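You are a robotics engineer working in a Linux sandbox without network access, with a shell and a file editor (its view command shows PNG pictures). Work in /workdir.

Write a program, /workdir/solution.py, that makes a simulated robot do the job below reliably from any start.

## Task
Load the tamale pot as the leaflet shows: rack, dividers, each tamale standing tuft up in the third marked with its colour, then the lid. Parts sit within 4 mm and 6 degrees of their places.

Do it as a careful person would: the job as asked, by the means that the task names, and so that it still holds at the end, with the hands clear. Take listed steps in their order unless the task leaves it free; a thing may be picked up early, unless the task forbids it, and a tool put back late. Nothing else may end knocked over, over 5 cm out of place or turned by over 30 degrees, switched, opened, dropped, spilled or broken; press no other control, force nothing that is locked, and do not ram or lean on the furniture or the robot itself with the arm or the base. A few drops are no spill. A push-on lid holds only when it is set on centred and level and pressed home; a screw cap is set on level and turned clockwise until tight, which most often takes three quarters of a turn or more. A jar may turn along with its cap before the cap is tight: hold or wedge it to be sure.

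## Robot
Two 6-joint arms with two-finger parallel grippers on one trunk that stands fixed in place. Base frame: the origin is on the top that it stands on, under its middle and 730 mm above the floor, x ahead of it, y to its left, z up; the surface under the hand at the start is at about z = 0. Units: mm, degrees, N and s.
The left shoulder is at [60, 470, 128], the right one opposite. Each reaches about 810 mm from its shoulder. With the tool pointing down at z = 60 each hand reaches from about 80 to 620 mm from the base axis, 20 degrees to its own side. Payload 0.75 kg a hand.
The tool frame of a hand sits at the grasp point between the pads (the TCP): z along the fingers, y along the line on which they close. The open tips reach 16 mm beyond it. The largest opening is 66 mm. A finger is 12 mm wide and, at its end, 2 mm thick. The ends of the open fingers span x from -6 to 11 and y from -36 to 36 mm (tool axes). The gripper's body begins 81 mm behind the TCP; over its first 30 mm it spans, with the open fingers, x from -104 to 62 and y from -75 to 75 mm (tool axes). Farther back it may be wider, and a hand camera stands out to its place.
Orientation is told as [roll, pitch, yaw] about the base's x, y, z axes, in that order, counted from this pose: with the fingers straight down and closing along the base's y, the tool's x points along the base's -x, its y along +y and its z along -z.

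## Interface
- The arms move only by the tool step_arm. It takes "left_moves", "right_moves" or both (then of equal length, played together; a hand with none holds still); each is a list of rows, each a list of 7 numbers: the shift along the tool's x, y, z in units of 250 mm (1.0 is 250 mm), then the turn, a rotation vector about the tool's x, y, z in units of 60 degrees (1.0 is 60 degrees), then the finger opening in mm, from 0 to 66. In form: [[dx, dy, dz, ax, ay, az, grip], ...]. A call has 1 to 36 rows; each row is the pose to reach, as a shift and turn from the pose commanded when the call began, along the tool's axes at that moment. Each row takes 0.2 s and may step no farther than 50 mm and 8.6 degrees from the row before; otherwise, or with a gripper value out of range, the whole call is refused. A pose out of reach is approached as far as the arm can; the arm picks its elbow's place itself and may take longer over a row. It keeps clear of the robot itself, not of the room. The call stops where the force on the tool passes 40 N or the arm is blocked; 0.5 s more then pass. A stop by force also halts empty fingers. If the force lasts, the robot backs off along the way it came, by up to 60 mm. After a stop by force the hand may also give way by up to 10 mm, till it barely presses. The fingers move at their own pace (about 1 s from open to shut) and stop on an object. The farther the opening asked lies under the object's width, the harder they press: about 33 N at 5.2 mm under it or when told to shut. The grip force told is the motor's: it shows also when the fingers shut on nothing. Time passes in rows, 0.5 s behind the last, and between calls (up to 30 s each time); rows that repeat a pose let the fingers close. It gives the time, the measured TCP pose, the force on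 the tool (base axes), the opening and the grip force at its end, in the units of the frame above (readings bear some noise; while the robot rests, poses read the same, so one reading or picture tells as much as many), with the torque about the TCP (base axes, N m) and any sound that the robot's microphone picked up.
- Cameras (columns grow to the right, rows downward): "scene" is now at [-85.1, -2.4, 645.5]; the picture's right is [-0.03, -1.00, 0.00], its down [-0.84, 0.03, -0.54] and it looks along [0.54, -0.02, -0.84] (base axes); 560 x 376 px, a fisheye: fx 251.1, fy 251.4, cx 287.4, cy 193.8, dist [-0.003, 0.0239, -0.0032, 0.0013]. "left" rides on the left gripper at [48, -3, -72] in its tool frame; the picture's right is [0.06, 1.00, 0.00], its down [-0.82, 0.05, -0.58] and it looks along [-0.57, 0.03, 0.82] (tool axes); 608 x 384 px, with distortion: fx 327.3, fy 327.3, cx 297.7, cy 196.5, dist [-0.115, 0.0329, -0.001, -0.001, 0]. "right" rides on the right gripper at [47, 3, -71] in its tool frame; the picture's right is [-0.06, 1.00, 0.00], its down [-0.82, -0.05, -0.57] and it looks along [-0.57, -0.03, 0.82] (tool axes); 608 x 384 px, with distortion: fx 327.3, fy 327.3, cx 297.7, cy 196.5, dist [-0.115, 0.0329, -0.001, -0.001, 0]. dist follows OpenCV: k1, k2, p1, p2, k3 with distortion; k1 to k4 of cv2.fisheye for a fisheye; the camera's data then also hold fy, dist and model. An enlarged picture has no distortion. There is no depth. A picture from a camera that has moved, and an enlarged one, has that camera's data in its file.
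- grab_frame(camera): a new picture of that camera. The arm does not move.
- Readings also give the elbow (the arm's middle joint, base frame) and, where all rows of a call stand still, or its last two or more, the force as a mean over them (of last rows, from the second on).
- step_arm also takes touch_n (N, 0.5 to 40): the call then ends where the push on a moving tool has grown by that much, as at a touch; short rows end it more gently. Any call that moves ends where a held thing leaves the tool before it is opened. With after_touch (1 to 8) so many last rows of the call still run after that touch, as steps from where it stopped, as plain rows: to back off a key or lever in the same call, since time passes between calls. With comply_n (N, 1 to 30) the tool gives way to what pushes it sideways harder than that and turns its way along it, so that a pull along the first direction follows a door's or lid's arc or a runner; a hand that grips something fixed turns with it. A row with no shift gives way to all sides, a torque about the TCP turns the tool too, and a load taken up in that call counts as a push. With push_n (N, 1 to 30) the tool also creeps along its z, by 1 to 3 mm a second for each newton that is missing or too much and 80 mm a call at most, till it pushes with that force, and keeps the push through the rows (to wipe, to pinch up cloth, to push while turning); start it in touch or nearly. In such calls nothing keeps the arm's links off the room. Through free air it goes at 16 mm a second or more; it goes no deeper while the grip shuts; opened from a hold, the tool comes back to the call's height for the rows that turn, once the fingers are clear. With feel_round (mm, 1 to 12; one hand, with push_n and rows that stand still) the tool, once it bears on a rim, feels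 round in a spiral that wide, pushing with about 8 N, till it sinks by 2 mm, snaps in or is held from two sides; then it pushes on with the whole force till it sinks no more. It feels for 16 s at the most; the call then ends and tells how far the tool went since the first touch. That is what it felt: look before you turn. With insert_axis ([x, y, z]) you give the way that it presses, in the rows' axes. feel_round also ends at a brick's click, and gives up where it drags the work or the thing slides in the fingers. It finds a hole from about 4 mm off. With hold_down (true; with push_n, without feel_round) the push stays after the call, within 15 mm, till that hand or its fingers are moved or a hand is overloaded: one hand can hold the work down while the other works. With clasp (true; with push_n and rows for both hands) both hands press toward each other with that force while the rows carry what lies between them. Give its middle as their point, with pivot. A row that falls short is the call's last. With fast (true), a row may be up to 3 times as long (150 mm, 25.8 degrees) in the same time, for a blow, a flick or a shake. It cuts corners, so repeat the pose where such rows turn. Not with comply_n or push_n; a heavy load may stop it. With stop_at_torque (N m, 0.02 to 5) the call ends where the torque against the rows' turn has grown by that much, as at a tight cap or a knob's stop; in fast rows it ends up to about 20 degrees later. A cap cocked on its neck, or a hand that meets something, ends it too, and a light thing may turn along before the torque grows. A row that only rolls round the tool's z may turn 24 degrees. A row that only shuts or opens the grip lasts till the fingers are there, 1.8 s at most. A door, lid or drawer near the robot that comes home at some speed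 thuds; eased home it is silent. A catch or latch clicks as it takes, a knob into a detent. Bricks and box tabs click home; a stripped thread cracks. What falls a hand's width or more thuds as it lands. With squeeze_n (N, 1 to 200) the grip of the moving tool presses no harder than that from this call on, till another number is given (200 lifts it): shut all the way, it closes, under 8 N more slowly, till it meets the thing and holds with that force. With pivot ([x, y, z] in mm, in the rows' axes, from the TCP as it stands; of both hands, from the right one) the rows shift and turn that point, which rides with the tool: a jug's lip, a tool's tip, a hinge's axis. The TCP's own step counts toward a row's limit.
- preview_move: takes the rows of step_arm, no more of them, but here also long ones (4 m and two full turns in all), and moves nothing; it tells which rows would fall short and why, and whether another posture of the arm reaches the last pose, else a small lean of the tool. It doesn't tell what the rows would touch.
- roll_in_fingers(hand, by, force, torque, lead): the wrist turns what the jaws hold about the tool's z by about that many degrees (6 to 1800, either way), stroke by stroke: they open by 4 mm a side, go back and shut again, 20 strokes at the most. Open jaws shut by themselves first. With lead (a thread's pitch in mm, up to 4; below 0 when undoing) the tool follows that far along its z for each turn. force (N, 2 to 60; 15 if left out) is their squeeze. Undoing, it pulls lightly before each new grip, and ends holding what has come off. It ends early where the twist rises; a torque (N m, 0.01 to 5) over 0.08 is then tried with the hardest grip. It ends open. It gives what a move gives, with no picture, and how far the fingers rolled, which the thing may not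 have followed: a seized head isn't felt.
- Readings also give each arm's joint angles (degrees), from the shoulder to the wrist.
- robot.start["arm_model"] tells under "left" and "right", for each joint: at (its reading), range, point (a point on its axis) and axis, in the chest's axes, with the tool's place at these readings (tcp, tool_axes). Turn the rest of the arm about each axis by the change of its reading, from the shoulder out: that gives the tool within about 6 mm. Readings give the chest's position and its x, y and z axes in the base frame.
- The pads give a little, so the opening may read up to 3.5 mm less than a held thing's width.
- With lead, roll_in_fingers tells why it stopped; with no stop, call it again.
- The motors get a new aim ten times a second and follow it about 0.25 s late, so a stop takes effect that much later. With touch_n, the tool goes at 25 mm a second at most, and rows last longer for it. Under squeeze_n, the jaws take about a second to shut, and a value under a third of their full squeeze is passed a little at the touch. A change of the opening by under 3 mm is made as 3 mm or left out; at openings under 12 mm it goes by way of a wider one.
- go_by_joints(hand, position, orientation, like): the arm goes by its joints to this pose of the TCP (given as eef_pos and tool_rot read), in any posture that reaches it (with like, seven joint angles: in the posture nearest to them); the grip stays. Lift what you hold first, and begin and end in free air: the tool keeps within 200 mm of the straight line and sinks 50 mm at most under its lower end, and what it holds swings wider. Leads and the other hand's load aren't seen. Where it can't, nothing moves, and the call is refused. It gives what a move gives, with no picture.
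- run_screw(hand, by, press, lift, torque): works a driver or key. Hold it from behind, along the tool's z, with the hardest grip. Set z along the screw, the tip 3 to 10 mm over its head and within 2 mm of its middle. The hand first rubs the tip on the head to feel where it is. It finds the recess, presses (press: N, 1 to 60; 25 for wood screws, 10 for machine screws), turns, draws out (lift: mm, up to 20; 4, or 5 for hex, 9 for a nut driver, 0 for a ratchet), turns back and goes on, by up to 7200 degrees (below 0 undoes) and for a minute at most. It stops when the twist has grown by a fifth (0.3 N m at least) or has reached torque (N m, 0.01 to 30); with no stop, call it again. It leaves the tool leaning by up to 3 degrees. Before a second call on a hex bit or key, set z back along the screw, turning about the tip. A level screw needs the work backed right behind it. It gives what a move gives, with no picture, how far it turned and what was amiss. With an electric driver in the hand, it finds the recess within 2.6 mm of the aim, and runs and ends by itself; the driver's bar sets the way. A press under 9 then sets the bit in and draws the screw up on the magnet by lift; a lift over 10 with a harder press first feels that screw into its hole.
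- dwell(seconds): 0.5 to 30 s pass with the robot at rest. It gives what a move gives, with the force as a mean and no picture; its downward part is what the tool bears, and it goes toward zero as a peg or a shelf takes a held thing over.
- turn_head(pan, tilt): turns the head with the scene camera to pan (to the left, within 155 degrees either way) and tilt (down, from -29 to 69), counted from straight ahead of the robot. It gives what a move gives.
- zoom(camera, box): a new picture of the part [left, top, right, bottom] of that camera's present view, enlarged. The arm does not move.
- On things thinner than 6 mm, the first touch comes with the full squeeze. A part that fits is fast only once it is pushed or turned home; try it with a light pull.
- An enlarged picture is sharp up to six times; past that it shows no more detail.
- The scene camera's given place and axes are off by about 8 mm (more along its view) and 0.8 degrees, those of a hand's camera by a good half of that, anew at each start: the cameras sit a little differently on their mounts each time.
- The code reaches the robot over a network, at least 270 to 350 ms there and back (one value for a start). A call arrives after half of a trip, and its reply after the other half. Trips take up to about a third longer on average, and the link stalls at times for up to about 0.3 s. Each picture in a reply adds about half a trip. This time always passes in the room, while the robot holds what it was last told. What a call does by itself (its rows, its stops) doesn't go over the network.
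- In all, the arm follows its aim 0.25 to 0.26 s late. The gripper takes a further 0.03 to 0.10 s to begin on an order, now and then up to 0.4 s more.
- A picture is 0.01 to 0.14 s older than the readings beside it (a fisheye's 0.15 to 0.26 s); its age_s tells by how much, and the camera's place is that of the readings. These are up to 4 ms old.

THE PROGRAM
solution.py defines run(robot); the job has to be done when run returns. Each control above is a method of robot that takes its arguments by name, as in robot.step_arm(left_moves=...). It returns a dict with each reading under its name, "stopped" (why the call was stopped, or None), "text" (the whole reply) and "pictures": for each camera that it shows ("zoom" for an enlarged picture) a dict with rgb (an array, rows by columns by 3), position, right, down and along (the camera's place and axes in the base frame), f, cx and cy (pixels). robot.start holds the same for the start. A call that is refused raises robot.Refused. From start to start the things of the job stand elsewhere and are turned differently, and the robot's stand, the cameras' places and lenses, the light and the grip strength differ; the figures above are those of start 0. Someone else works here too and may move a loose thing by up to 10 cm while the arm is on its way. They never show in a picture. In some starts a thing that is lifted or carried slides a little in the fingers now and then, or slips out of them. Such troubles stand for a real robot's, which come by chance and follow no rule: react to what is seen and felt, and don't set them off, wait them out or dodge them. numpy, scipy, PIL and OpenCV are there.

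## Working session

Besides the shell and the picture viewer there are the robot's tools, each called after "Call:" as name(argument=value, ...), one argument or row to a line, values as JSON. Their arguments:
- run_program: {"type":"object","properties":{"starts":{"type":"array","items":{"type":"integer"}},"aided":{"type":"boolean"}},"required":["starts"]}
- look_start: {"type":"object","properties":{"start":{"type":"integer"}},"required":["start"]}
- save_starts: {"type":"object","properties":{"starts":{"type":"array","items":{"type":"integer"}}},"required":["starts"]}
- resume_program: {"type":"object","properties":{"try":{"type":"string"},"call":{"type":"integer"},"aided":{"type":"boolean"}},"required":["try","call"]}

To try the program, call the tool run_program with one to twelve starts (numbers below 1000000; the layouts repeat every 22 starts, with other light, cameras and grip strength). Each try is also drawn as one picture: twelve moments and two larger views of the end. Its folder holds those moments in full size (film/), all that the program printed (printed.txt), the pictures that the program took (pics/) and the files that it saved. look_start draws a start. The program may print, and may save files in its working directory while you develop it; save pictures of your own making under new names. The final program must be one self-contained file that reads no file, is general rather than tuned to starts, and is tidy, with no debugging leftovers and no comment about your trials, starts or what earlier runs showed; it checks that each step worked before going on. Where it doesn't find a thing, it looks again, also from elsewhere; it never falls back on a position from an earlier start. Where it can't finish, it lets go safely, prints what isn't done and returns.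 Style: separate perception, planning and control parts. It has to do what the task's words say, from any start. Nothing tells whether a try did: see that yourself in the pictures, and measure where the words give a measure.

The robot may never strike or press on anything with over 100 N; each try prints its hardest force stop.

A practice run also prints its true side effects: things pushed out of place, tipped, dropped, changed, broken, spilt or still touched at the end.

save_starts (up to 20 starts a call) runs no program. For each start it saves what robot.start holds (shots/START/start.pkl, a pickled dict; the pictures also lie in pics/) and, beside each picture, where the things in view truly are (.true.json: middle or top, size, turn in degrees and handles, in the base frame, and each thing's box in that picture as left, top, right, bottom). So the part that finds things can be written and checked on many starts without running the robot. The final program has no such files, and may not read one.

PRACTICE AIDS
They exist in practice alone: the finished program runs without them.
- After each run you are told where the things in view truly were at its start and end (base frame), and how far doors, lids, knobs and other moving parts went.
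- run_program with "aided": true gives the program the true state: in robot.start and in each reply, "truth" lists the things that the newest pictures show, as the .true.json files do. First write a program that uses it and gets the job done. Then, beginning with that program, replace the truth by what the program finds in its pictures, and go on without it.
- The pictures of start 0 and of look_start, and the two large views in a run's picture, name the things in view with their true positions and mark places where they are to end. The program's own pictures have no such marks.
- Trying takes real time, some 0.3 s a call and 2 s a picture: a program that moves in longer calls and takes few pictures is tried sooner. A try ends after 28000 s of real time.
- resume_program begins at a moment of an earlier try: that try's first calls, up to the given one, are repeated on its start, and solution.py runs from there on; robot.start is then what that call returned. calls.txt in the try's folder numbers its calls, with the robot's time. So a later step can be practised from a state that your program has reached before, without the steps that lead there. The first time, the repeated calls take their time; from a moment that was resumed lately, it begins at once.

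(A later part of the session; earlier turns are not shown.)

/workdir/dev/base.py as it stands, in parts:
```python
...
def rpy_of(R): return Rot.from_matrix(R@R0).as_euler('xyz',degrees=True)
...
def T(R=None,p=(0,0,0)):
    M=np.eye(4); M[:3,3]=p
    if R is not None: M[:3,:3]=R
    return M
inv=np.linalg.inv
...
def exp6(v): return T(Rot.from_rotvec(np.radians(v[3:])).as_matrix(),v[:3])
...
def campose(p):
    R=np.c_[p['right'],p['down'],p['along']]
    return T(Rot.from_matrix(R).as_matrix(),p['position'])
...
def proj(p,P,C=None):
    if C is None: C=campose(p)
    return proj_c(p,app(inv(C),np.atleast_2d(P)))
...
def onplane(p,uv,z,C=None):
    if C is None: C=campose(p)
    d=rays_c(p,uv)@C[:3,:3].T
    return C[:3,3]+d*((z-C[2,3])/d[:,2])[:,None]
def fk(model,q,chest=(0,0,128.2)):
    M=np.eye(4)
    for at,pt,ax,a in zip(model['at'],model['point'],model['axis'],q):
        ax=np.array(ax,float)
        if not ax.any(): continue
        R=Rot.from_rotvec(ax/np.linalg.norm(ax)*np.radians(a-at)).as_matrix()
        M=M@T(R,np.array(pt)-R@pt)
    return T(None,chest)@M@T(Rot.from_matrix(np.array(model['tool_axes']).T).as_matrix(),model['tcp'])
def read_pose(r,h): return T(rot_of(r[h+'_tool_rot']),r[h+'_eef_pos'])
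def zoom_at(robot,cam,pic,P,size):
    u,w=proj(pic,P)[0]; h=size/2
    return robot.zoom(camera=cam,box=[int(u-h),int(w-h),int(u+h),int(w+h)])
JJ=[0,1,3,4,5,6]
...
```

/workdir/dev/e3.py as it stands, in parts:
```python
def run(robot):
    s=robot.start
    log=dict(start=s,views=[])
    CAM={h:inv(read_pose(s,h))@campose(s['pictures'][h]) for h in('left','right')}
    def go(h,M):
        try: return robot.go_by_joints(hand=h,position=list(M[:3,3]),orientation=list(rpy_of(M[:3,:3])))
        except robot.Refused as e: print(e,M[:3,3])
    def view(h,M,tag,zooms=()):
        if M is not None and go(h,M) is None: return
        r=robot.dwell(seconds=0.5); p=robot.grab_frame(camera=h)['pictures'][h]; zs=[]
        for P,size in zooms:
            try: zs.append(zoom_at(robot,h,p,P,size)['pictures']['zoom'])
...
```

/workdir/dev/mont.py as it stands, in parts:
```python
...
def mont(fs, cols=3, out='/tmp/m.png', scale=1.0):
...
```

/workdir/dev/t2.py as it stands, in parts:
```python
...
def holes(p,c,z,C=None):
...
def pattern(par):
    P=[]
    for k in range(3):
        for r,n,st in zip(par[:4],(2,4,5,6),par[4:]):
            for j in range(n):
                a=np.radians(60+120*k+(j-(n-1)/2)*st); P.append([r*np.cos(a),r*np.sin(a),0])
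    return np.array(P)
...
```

View /tmp/m.png

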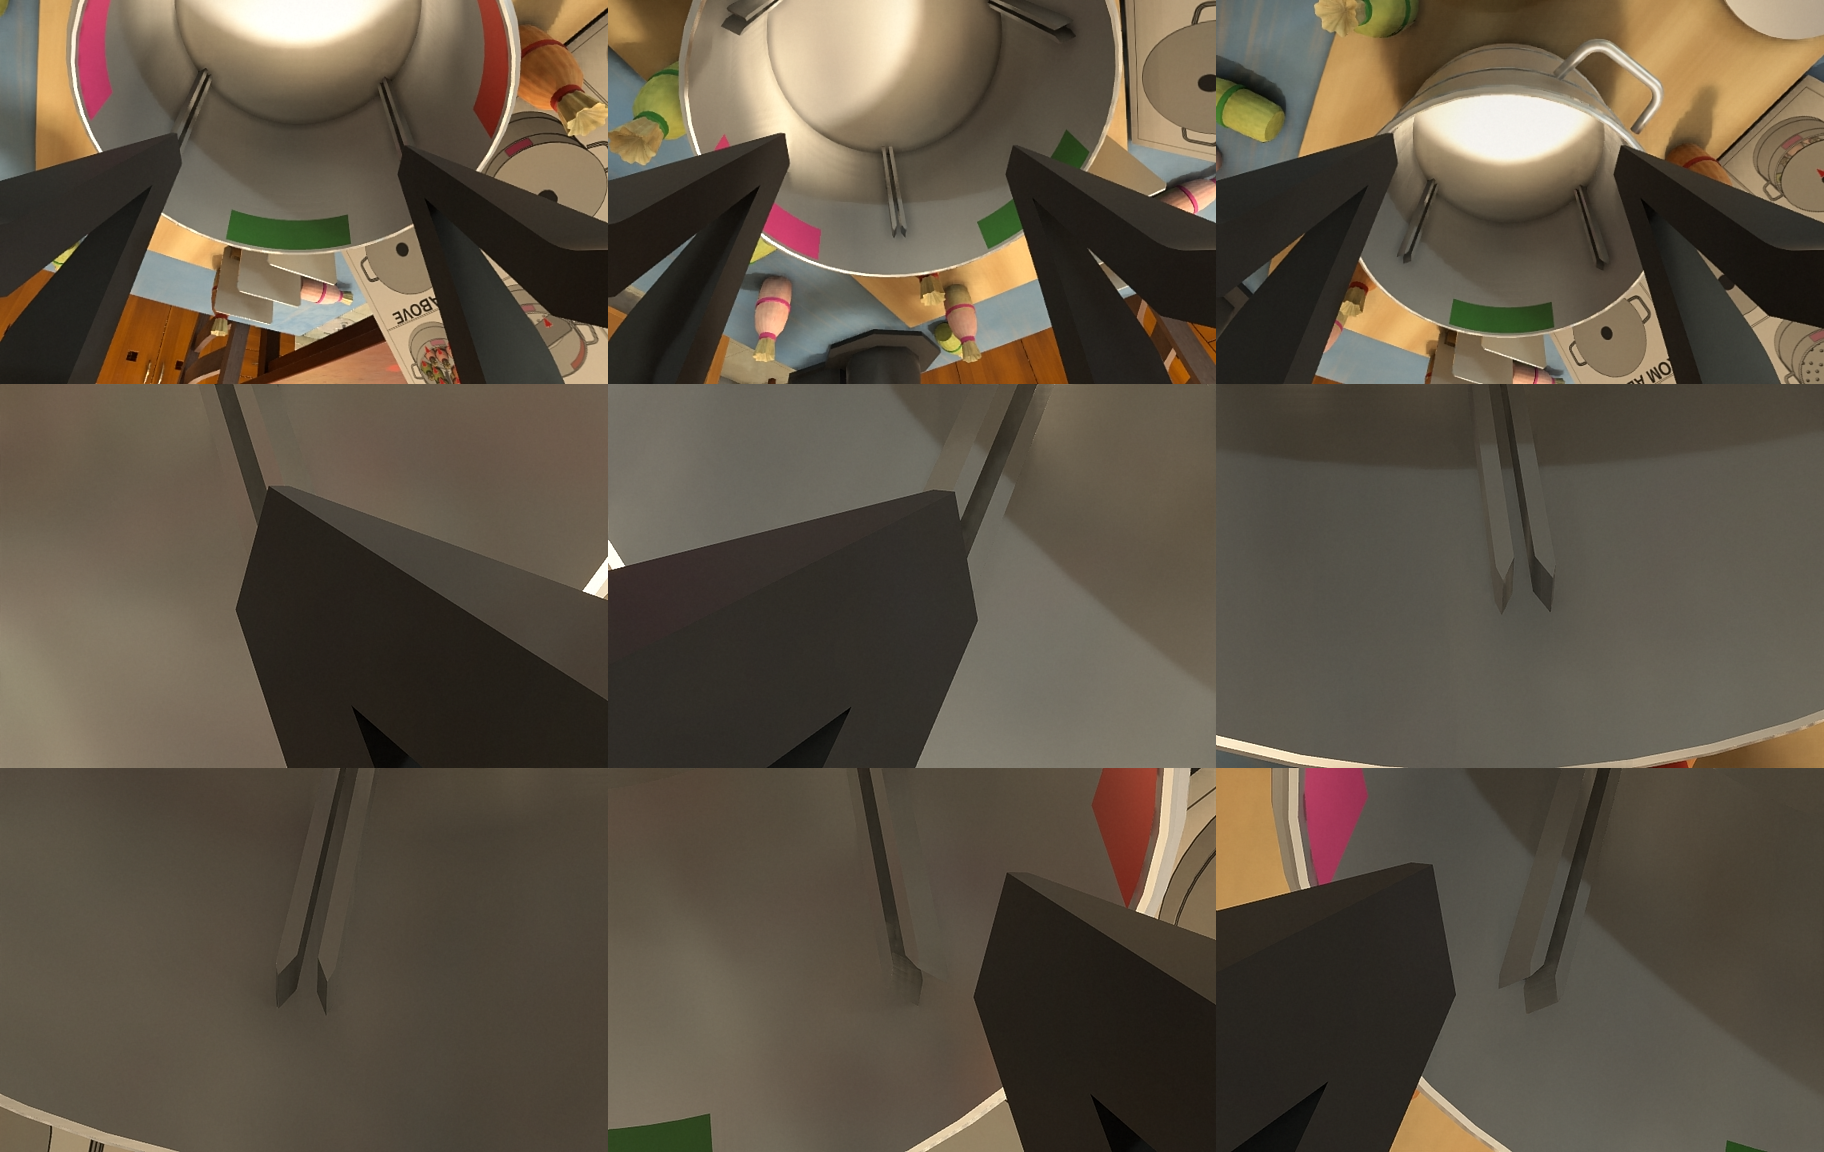

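```bash
cd /workdir; python3 - <<'EOF'
import sys,glob; sys.path.insert(0,'dev')
from base import *; from mont import mont
L=pickle.load(open('runs/008_start1/log.pkl','rb'))
V=L['views']
mont([V[0]['zooms'][0]['rgb'],V[6]['zooms'][0]['rgb'],V[17]['zooms'][0]['rgb'],V[18]['zooms'][0]['rgb'],V[19]['zooms'][0]['rgb'],V[20]['zooms'][0]['rgb'],V[21]['pic']['rgb'],V[22]['pic']['rgb'],V[28]['pic']['rgb'],V[25]['pic']['rgb'],V[29]['pic']['rgb'],V[32]['pic']['rgb']],3)
mont([V[i]['pic']['rgb'] for i in (24,30)],2,out='/tmp/m2.png')
EOF
```

```text
(no output)
```

View /tmp/m.png

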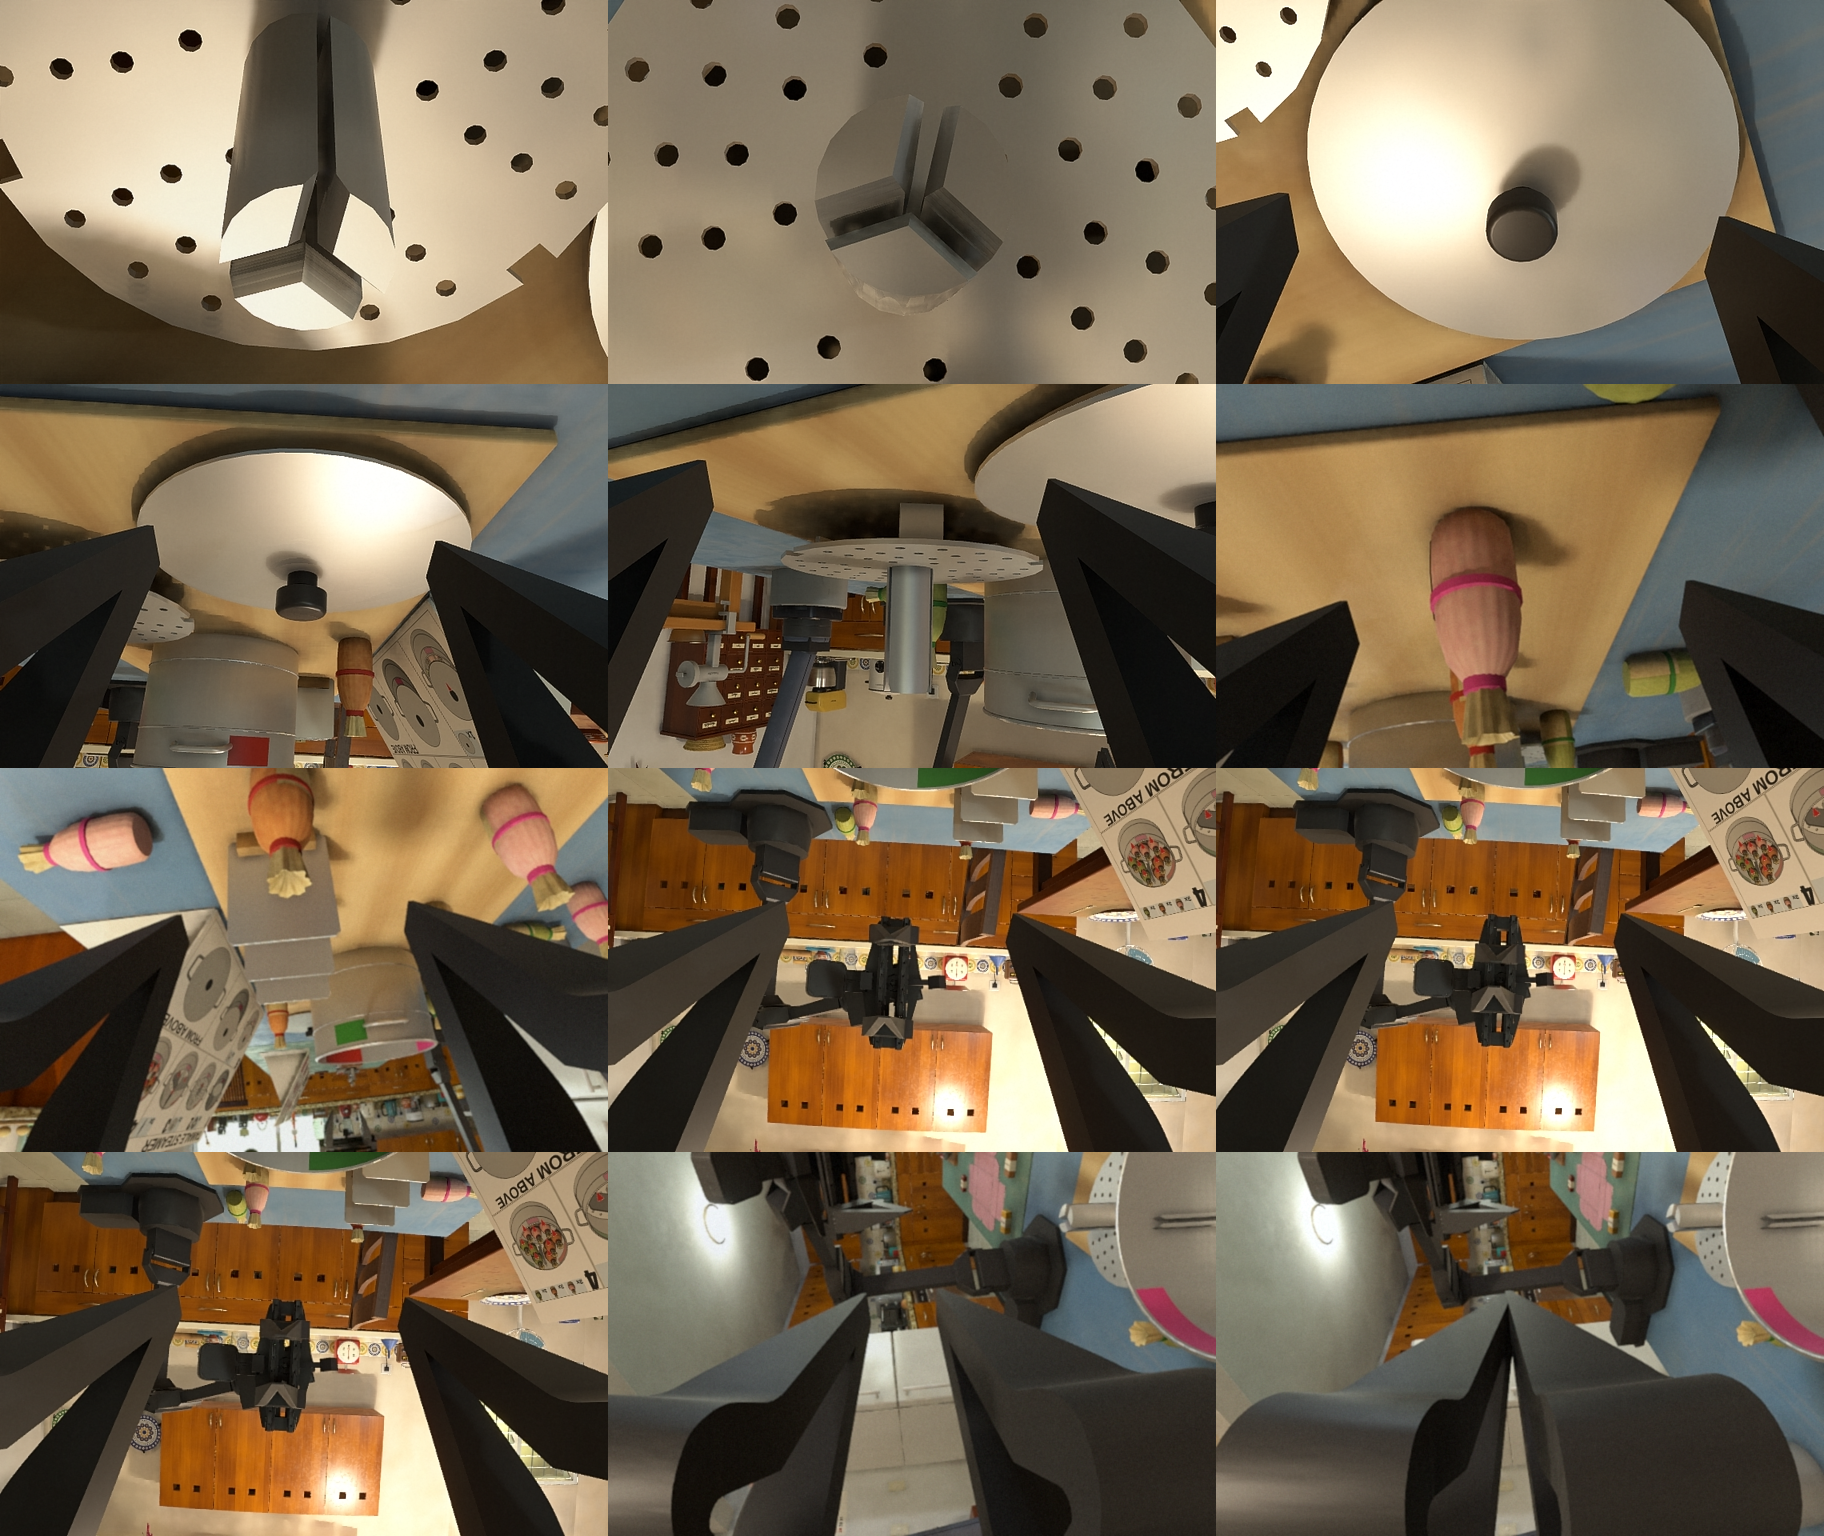

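View /tmp/m2.png

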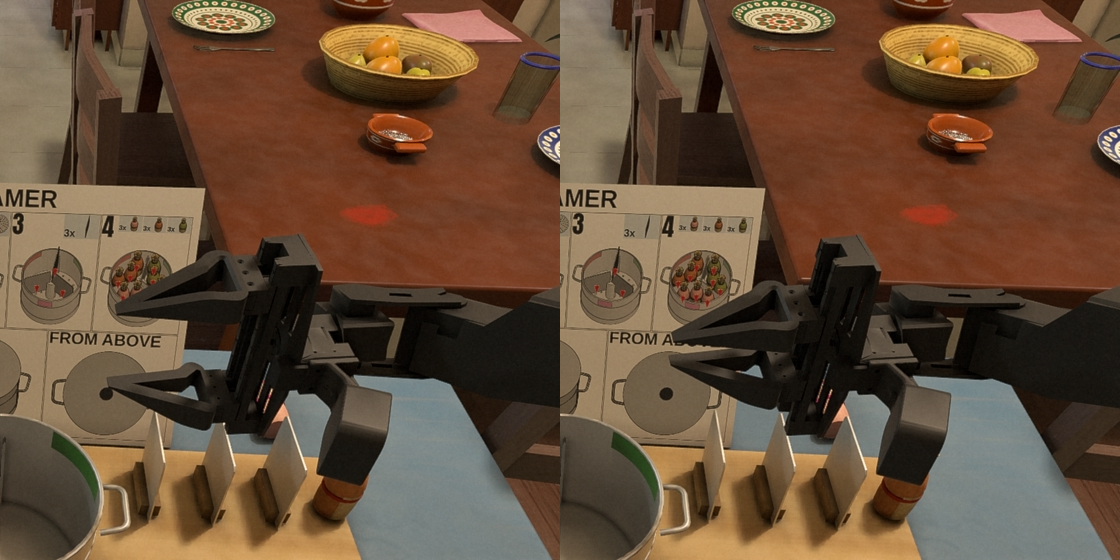

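```bash
cd /workdir; cat > dev/t4.py <<'EOF'
import sys; sys.path.insert(0,'dev')
from base import *; from mont import mont
from t2 import holes,pattern,rectify
from scipy.spatial import cKDTree
res=pickle.load(open('/tmp/obs.pkl','rb'))['runs/006_start1']
L=pickle.load(open('runs/008_start1/log.pkl','rb')); model=L['start']['arm_model']['left']
P0=pattern([30,46,61,76,52,26,20.8,17.333])
def camtrue(x,v,p=None):
    q=np.array(v['r']['left_joint angles']); q2=q.copy(); q2[JJ]+=x[:6]
    return fk(model,q2)@inv(fk(model,q))@campose(p or v['pic'])@exp6(x[6:12])
obs=[(o[0],o[2],o[3]) for o in res]
def solve(obs,x0):
    f=lambda x:np.r_[np.concatenate([(proj(v['pic'],P0[j]+[249+x[13],213+x[14],x[12]],camtrue(x,v))-H).ravel()/3 for v,H,j in obs]),x[:6]/3,x[6:9]/5,x[9:12]/.5,x[13:15]/.3]
    s=least_squares(f,x0,loss='soft_l1'); print(s.x.round(2),3*np.std(s.fun)); return s.x
if __name__=='__main__':
    x=solve(obs,np.r_[np.zeros(12),35,0,0])
    for v in L['views'][:9]:
        C=camtrue(x,v); H=holes(v['pic'],(249,213),x[12],C)
        d,j=cKDTree(proj(v['pic'],P0+[249,213,x[12]],C)).query(H); ok=d<3; print(ok.sum(),np.median(d).round(2)); obs.append((v,H[ok],j[ok]))
    x=solve(obs,x); np.save('/tmp/x1.npy',x)
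    def unwrap(p,C,r,s=3,c=(332,-2),z0=0,z1=160):
        A,Z=np.meshgrid(np.radians(np.arange(-180,180,1/s*0.64)),np.arange(z1,z0,-1/s))
        P=np.c_[c[0]+r*np.cos(A.ravel()),c[1]+r*np.sin(A.ravel()),Z.ravel()]
        uv=proj(p,P,C).astype(np.float32).reshape(*A.shape,2)
        im=cv2.remap(p['rgb'],uv[...,0],uv[...,1],cv2.INTER_CUBIC)
        for a in range(-180,180,10): cv2.line(im,(int((a+180)*s/.64),0),(int((a+180)*s/.64),8 if a%30 else 20),(0,255,255))
        for z in range(z0,z1,10): cv2.line(im,(0,int((z1-z)*s)),(im.shape[1],int((z1-z)*s)),(0,255,255)) if z in(100,150) else None
        return im
    V=L['views']
    mont([unwrap(V[i]['pic'],camtrue(x,V[i]),90,z0=90) for i in (9,10,11,12,13)],1)
EOF
python3 dev/t4.py
```

```text
[ 1.10e-01  2.00e-01 -5.10e-01  2.40e-01  6.30e-01 -7.70e-01  2.02e+00
 -1.26e+00  1.21e+00  2.80e-01  5.00e-02  3.00e-02  3.64e+01 -3.00e-02
  9.00e-02] 0.17415401204015166
42 0.11
43 0.22
42 0.2
44 0.16
45 0.38
44 0.13
49 0.17
45 0.11
47 0.2
[ 1.100e-01  2.100e-01 -4.800e-01  2.300e-01  6.000e-01 -7.700e-01
  2.070e+00 -1.350e+00  1.250e+00  2.700e-01  4.000e-02  2.000e-02
  3.616e+01 -2.000e-02  9.000e-02] 0.1752911084447461
```

View /tmp/m.png

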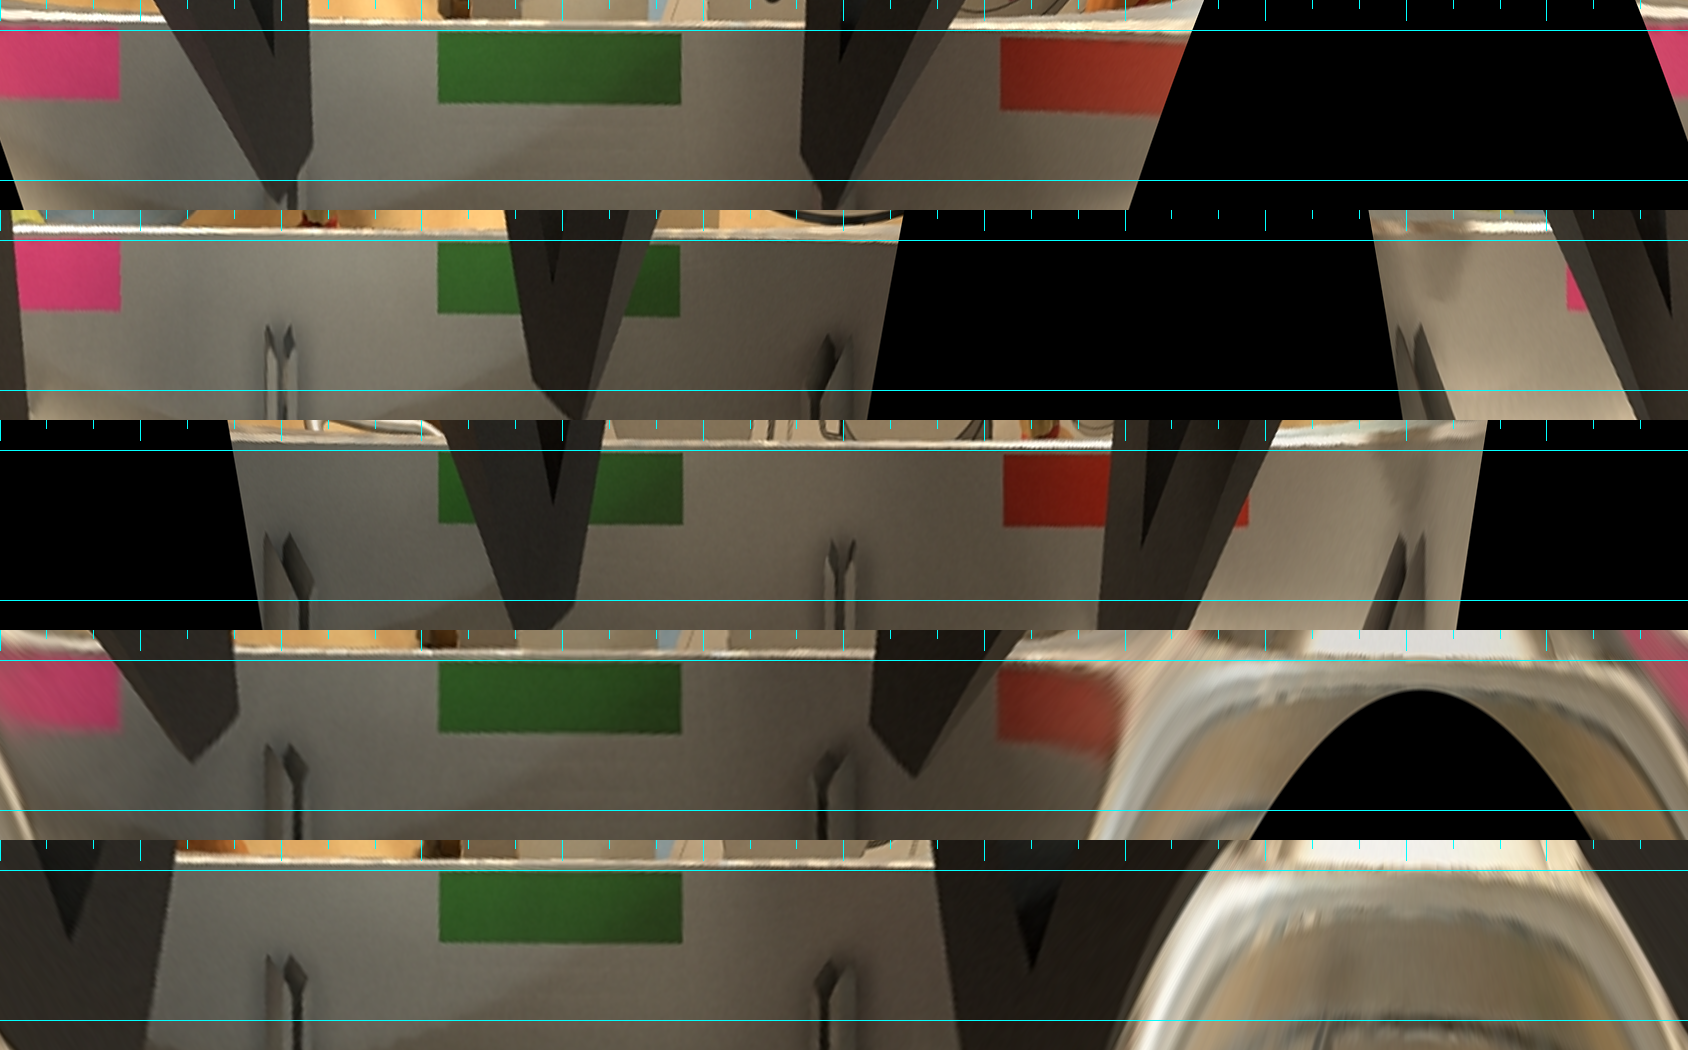

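```bash
cd /workdir; python3 - <<'EOF'
import sys; sys.path.insert(0,'dev')
from base import *; from mont import mont
ims=[]
for s in range(0,40,1):
    S=pickle.load(open(f'shots/{s}/start.pkl','rb')); p=S['pictures']['scene']
    u,v=proj(p,[300,-50,0])[0].astype(int)
    im=cv2.copyMakeBorder(p['rgb'],100,100,100,100,0)[v+100-120:v+100+120,u+100-180:u+100+180].copy()
    cv2.putText(im,str(s)+' '+str(S['head pan, tilt']),(3,14),0,0.5,(255,255,0)); ims.append(im)
mont(ims[2:27],5)
EOF
```

```text
(no output)
```

View /tmp/m.png

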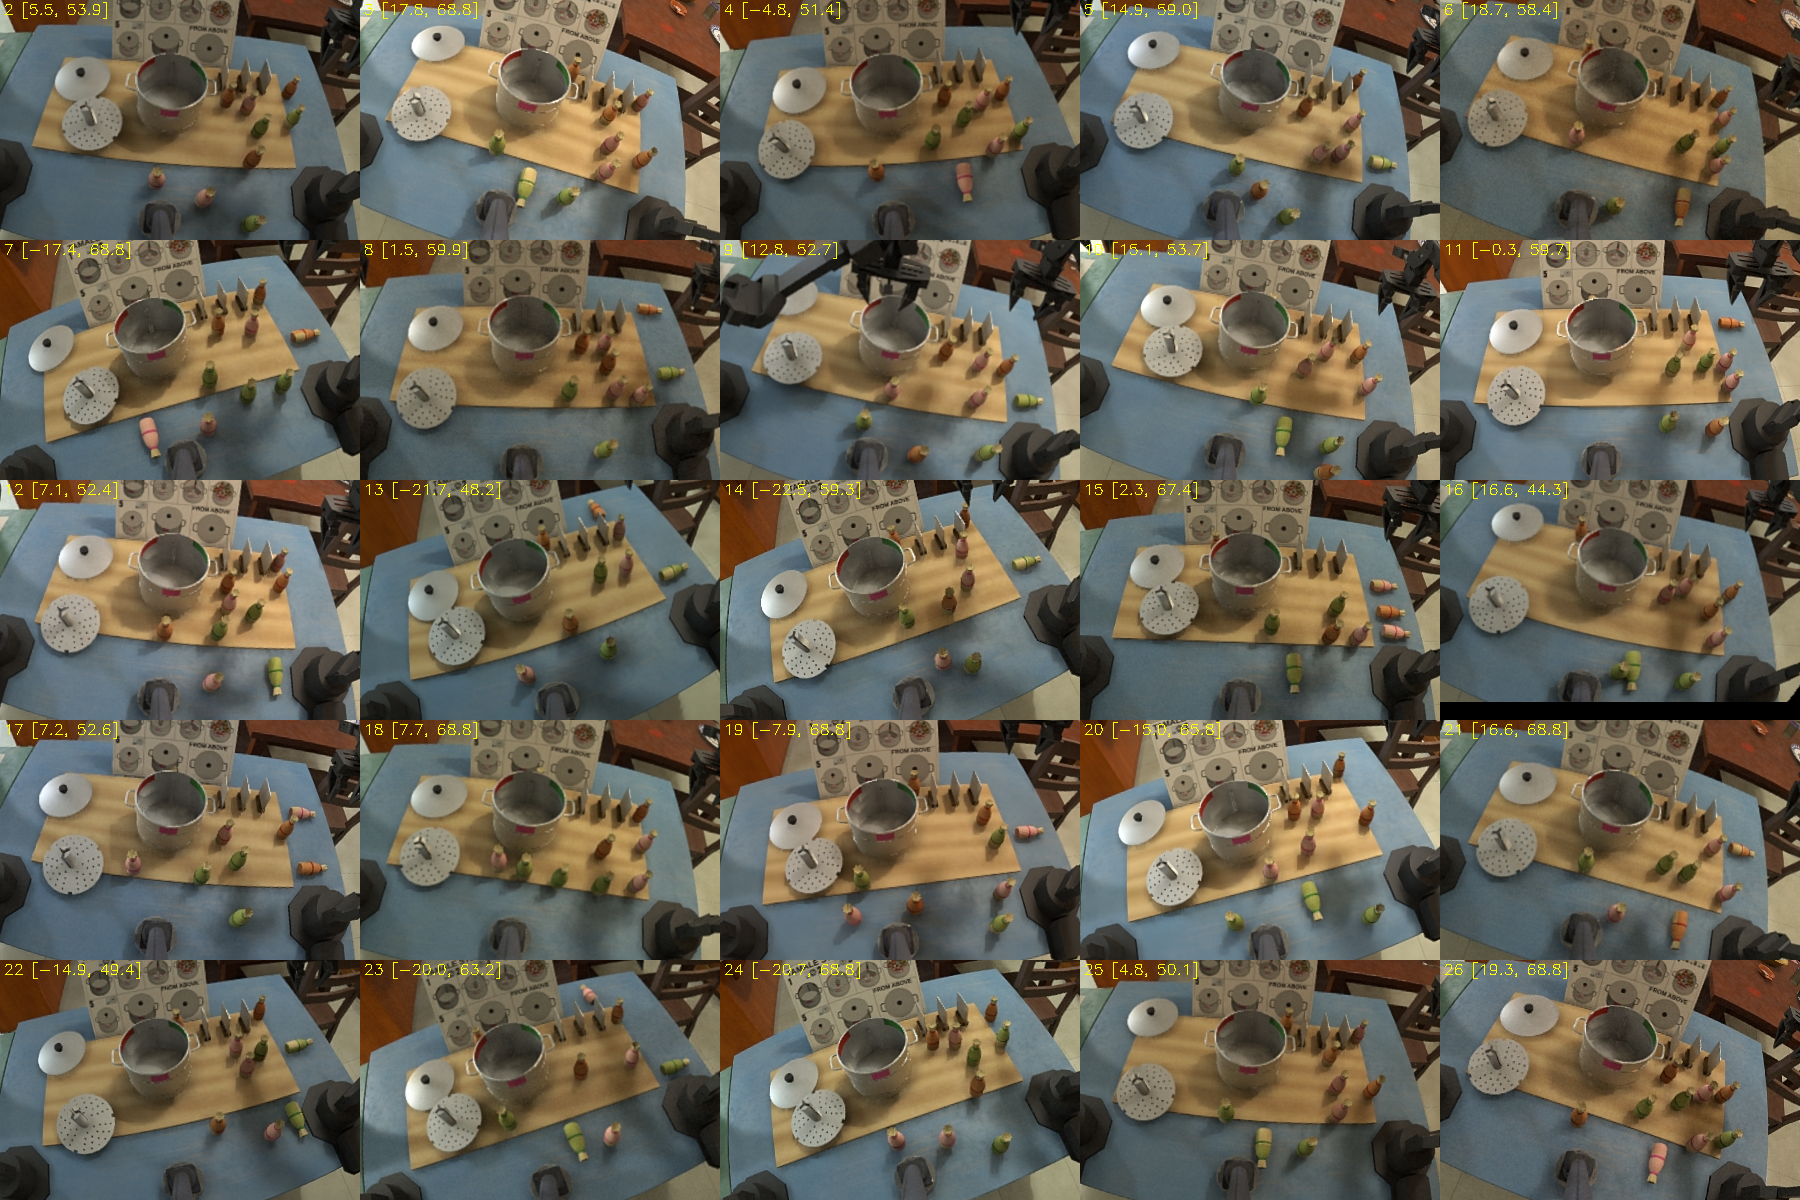

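```bash
cd /workdir; cat > dev/t5.py <<'EOF'
import sys; sys.path.insert(0,'dev')
from base import *; from mont import mont
from t4 import camtrue,L
x=np.load('/tmp/x1.npy'); V=L['views']
def plane(p,C,o,ex,ey,xr,yr,s,grid=10):
    X,Y=np.meshgrid(np.arange(xr[0],xr[1],1/s),np.arange(yr[1],yr[0],-1/s))
    P=np.array(o)+X.reshape(-1,1)*ex+Y.reshape(-1,1)*ey
    uv=proj(p,P,C).astype(np.float32).reshape(*X.shape,2)
    im=cv2.remap(p['rgb'],uv[...,0],uv[...,1],cv2.INTER_CUBIC); ov=im.copy()
    for a in range(-300,300,grid):
        cv2.line(ov,(int((a-xr[0])*s),0),(int((a-xr[0])*s),im.shape[0]),(0,255,255) if a else (255,255,0))
        cv2.line(ov,(0,int((yr[1]-a)*s)),(im.shape[1],int((yr[1]-a)*s)),(0,255,255) if a else (255,255,0))
    return cv2.addWeighted(im,0.7,ov,0.3,0)
def side(v,p,o,xr,yr,s):
    C=camtrue(x,v,p); d=np.array(o)-C[:3,3]; print('elev',np.degrees(np.arctan2(-d[2]-yr[1]/2,np.hypot(d[0],d[1]))).round(1),np.linalg.norm(d).round()); d[2]=0; ex=np.cross(d,[0,0,1]); ex/=np.linalg.norm(ex)
    return plane(p,C,o,ex,np.array([0,0,1]),xr,yr,s)
if __name__=='__main__':
  ims=[side(V[18],V[18]['zooms'][0],[484,81,10.2],(-50,50),(-10,110),5),
     side(V[18],V[18]['zooms'][0],[420,290,10.2],(-100,20),(-30,80),5),
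     side(V[19],V[19]['zooms'][0],[249,213,10.2],(-100,20),(-10,115),4.8)]
  ex,ey=np.array([0,-1,0]),np.array([1,0,0])
  ims+=[plane(V[i]['zooms'][0],camtrue(x,V[i],V[i]['zooms'][0]),[249,213,118.2],ex,ey,(-25,25),(-25,25),12,5) for i in (0,6)]
  ims+=[plane(V[0]['zooms'][0],camtrue(x,V[0],V[0]['zooms'][0]),[249+80,213,36.2],ex,ey,(-25,25),(-25,25),12,5)]
  mont(ims,3)
  for s in range(22):
    S=pickle.load(open(f'shots/{s}/start.pkl','rb')); print(s,np.round(S['left_eef_pos']),np.round(S['right_eef_pos']),end=' | ' if s%2==0 else '\n')
EOF
python3 dev/t5.py
```

```text
elev 8.0 448.0
elev 19.2 248.0
elev 2.9 340.0
0 [397. 469. 293.] [ 359. -480.  299.] | 1 [397. 470. 264.] [ 314. -408.  269.]
2 [301. 470. 326.] [ 255. -332.  352.] | 3 [300. 471. 325.] [ 301. -470.  320.]
4 [301. 471. 325.] [ 284. -307.  357.] | 5 [300. 470. 307.] [ 344. -397.  312.]
6 [397. 471. 300.] [ 276. -395.  305.] | 7 [301. 470. 325.] [ 255. -331.  350.]
8 [396. 470. 264.] [ 333. -466.  270.] | 9 [287.  33. 266.] [ 308. -283.  312.]
10 [396. 470. 263.] [ 343. -339.  268.] | 11 [300. 470. 312.] [ 273. -317.  317.]
12 [301. 470. 325.] [ 247. -337.  348.] | 13 [301. 470. 325.] [ 283. -308.  360.]
14 [397. 471. 290.] [ 303. -289.  295.] | 15 [301. 470. 325.] [ 267. -322.  337.]
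16 [397. 470. 263.] [ 414. -383.  268.] | 17 [300. 470. 311.] [ 250. -375.  315.]
18 [301. 470. 308.] [ 296. -386.  314.] | 19 [301. 470. 325.] [ 285. -306.  353.]
20 [301. 471. 325.] [ 288. -392.  350.] | 21 [300. 470. 325.] [ 232. -349.  377.]
```

View /tmp/m.png

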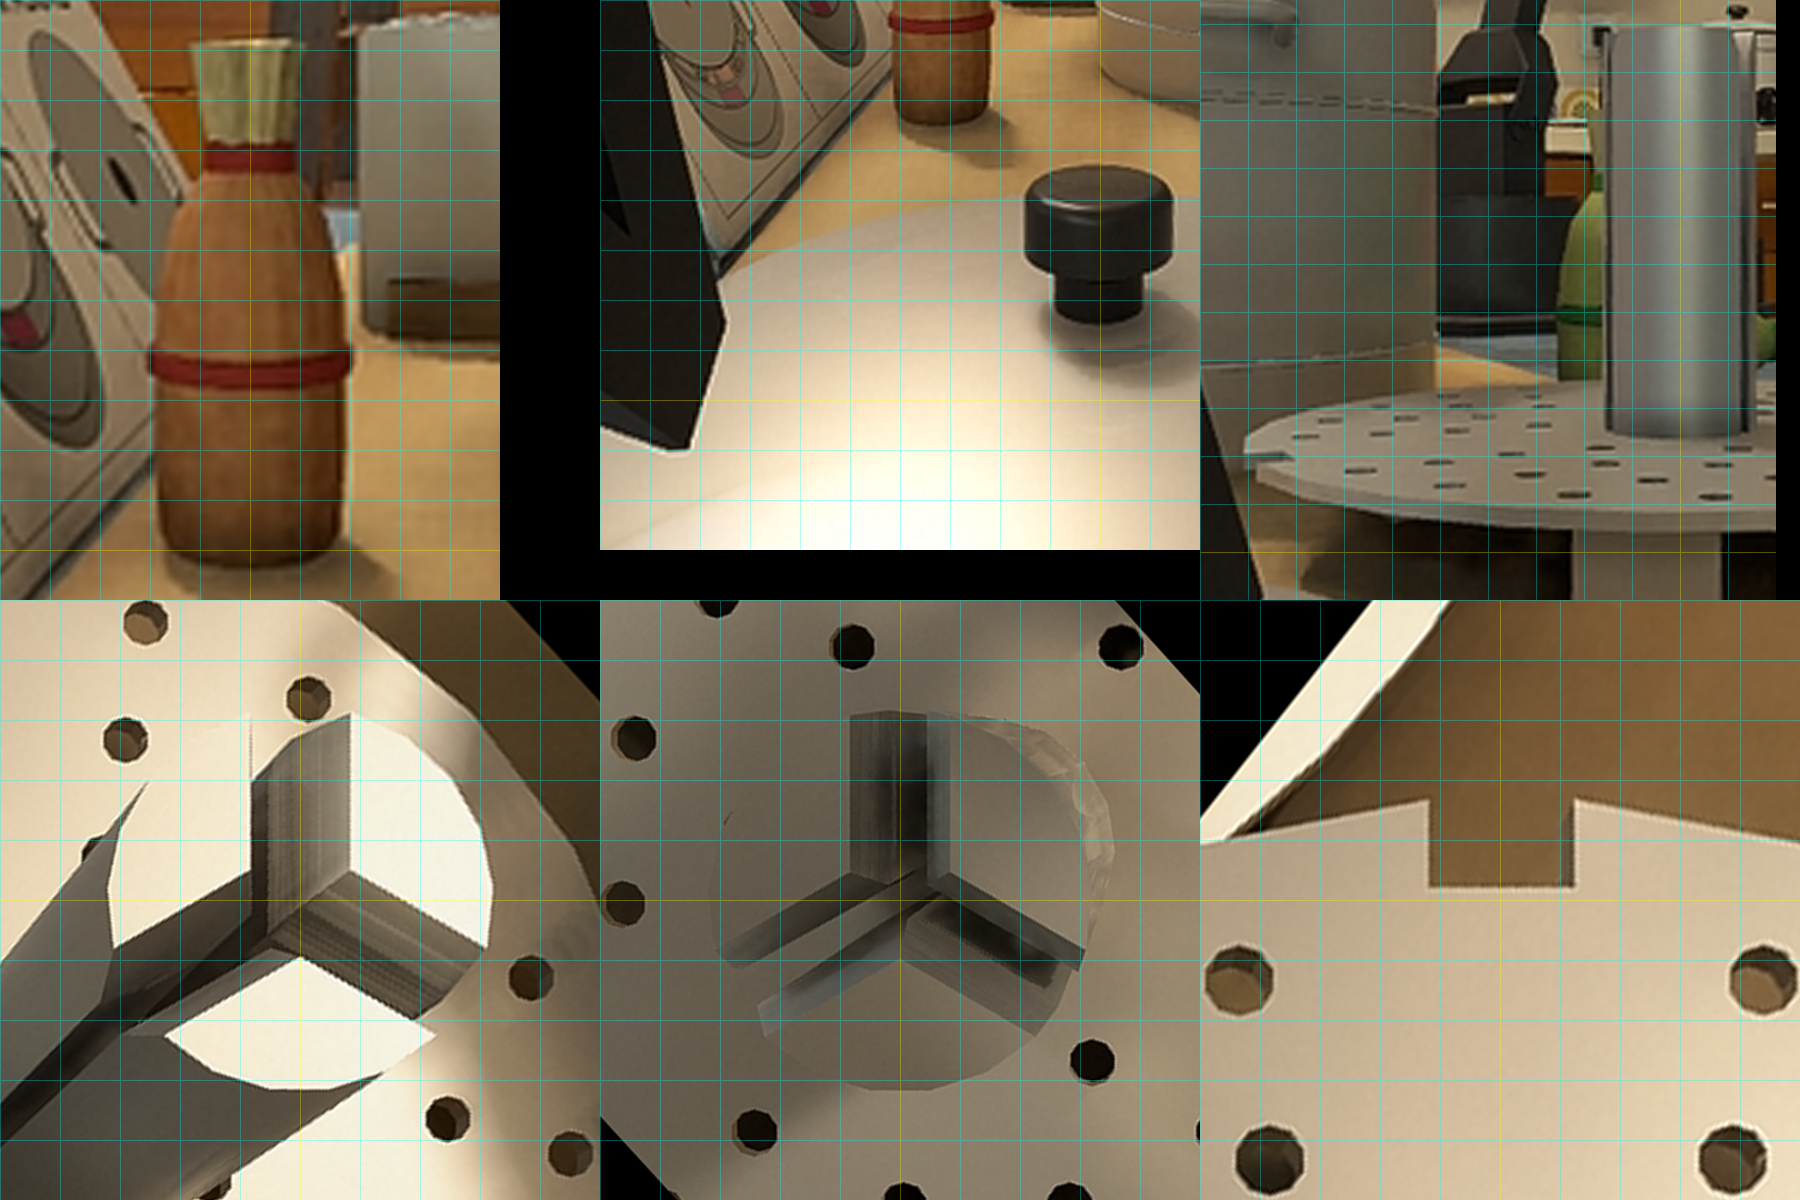

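```bash
cd /workdir; cat > dev/e4.py <<'EOF'
def run(robot):
    s=robot.start
    log=dict(start=s,views=[])
    def go(h,M):
        try: return robot.go_by_joints(hand=h,position=list(M[:3,3]),orientation=list(rpy_of(M[:3,:3])))
        except robot.Refused as e: print(e,M[:3,3])
    sc=s['pictures']['scene']
    log['pot']=zoom_at(robot,'scene',sc,[332,-2,110],100)['pictures']['zoom']
    for w in (66,30):
        robot.step_arm(left_moves=[[0,0,0,0,0,0,w]]*2); r=robot.dwell(seconds=1)
        log['views'].append(dict(tag='own',r=r,pic=robot.grab_frame(camera='left')['pictures']['left']))
    # tool broadside to the scene camera
    c=np.array([250,60,330.]); d=c-sc['position']; d/=np.linalg.norm(d)
    z=np.array([0.25,-1,0.]); z-=d*(z@d); z/=np.linalg.norm(z)
    for y,w in ((d,30),(np.cross(z,d),30),(-np.cross(z,d),30)):
        R=np.c_[np.cross(y,z),y,z]
        go('left',T(R,c+z*70)); r=robot.dwell(seconds=1)
        log['views'].append(dict(tag='scene',r=r,pic=zoom_at(robot,'scene',sc,c,190)['pictures']['zoom']))
    pickle.dump(log,open('log.pkl','wb'))
EOF
cat dev/base.py dev/e4.py > solution.py
```

```text
(no output)
```

Call:
run_program(
  starts=[1],
  aided=true,
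)

```text
start 1: the program ran to its end; ended at 24 s after 16 calls; force stops 0; side effects: none; picture: runs/009_start1/film.png
truly, at the start (base frame, mm): steaming rack middle [249.0, 213.0, 63.0], turned -90.0 degrees; divider middle [447.0, -170.0, 58.0], turned 0.0 degrees; divider middle [447.0, -240.0, 58.0], turned 0.0 degrees; divider middle [447.0, -310.0, 58.0], turned 0.0 degrees; green tamale middle [193.0, 55.0, 59.0], turned 25.0 degrees; green tamale middle [85.0, -97.0, 20.0], turned -89.0 degrees; green tamale middle [202.0, -473.0, 19.0], turned 0.0 degrees; red tamale middle [271.0, -179.0, 59.0], turned -20.0 degrees; red tamale middle [484.0, 81.0, 59.0], turned -4.0 degrees; red tamale middle [440.0, -376.0, 59.0], turned -53.0 degrees; pink tamale middle [64.0, -185.0, 50.0], turned -97.0 degrees; pink tamale middle [257.0, -335.0, 59.0], turned 145.0 degrees; pink tamale middle [599.0, -337.0, 19.0], turned 94.0 degrees; tamale pot lid middle [420.0, 290.0, 31.0], turned -90.0 degrees; milk fudge middle [230.0, 701.0, 9.0], turned 176.0 degrees
truly, at the end (base frame, mm): steaming rack middle [249.0, 213.0, 63.0], turned -90.0 degrees; divider middle [447.0, -170.0, 58.0], turned 0.0 degrees; divider middle [447.0, -240.0, 58.0], turned 0.0 degrees; divider middle [447.0, -310.0, 58.0], turned 0.0 degrees; green tamale middle [193.0, 55.0, 59.0], turned 25.0 degrees; green tamale middle [85.0, -97.0, 20.0], turned -89.0 degrees; green tamale middle [202.0, -473.0, 19.0], turned 0.0 degrees; red tamale middle [271.0, -179.0, 59.0], turned -20.0 degrees; red tamale middle [484.0, 81.0, 59.0], turned -4.0 degrees; red tamale middle [440.0, -376.0, 59.0], turned -53.0 degrees; pink tamale middle [64.0, -185.0, 50.0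], turned -97.0 degrees; pink tamale middle [257.0, -335.0, 59.0], turned 145.0 degrees; pink tamale middle [599.0, -337.0, 19.0], turned 94.0 degrees; tamale pot lid middle [420.0, 290.0, 31.0], turned -90.0 degrees; tamale pot middle [332.0, -2.0, 80.0], turned -90.0 degrees; steamer board middle [337.0, -2.0, 14.0], turned -90.0 degrees
```

```bash
cd /workdir; cat > dev/t6.py <<'EOF'
import sys,glob; sys.path.insert(0,'dev')
from base import *; from mont import mont
from t4 import camtrue,model,P0,holes,cKDTree
from t5 import plane,x
L=pickle.load(open(sorted(glob.glob('runs/*/log.pkl'))[-1],'rb')); V=L['views']
# scene camera from the rack holes
z=pickle.load(open('runs/006_start1/log.pkl','rb'))['zooms'][0]; C=campose(z); H=holes(z,(249,213),36.2)
W=onplane(z,H,36.2)[:,:2]
best=max(((np.exp(-cKDTree(P0[:,:2]+[249+dx,213+dy]).query(W)[0]**2/12).sum(),dx,dy) for dx in range(-30,31,2) for dy in range(-30,31,2)))
d,j=cKDTree(P0[:,:2]+[249+best[1],213+best[2]]).query(W); ok=d<4
e=least_squares(lambda e:(proj(z,P0[j[ok]]+[249,213,36.2],C@exp6(e))-H[ok]).ravel(),np.zeros(6),loss='soft_l1').x; print(e.round(2))
def tcp(v):
    q=np.array(v['r']['left_joint angles']); q2=q.copy(); q2[JJ]+=x[:6]
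    return fk(model,q2)@inv(fk(model,q))@read_pose(v['r'],'left')
X,Y,Z=np.eye(3)
ims=[]
for v,ax in zip(V[2:],(X,Y,Y)):
    Ct=inv(tcp(v))@campose(v['pic'])@exp6(e); print(Ct[:3,3].round())
    ims.append(plane(v['pic'],Ct,[0,0,0],Z,ax,(-170,30),(-115,85),3))
for v,w in zip(V[:2],(33,15)):
    Ct=inv(tcp(v))@camtrue(x,v); print(Ct[:3,3].round(2),v['r']['left_grip_width'])
    for sg in (1,-1):
        if w==33 or sg==1: ims.append(plane(v['pic'],Ct,[0,sg*w,0],Z,X,(-35,25),(-25,25),10,5))
mont(ims,3)
EOF
python3 dev/t6.py
```

```text
[-2.94 -3.4   3.55  0.55 -0.63  0.35]
[  -8. -464.  -84.]
[-466.    9.  -85.]
[465. -11. -83.]
[ 47.79   0.11 -70.23] 66.0
[ 47.89   0.23 -70.23] 30.0
```

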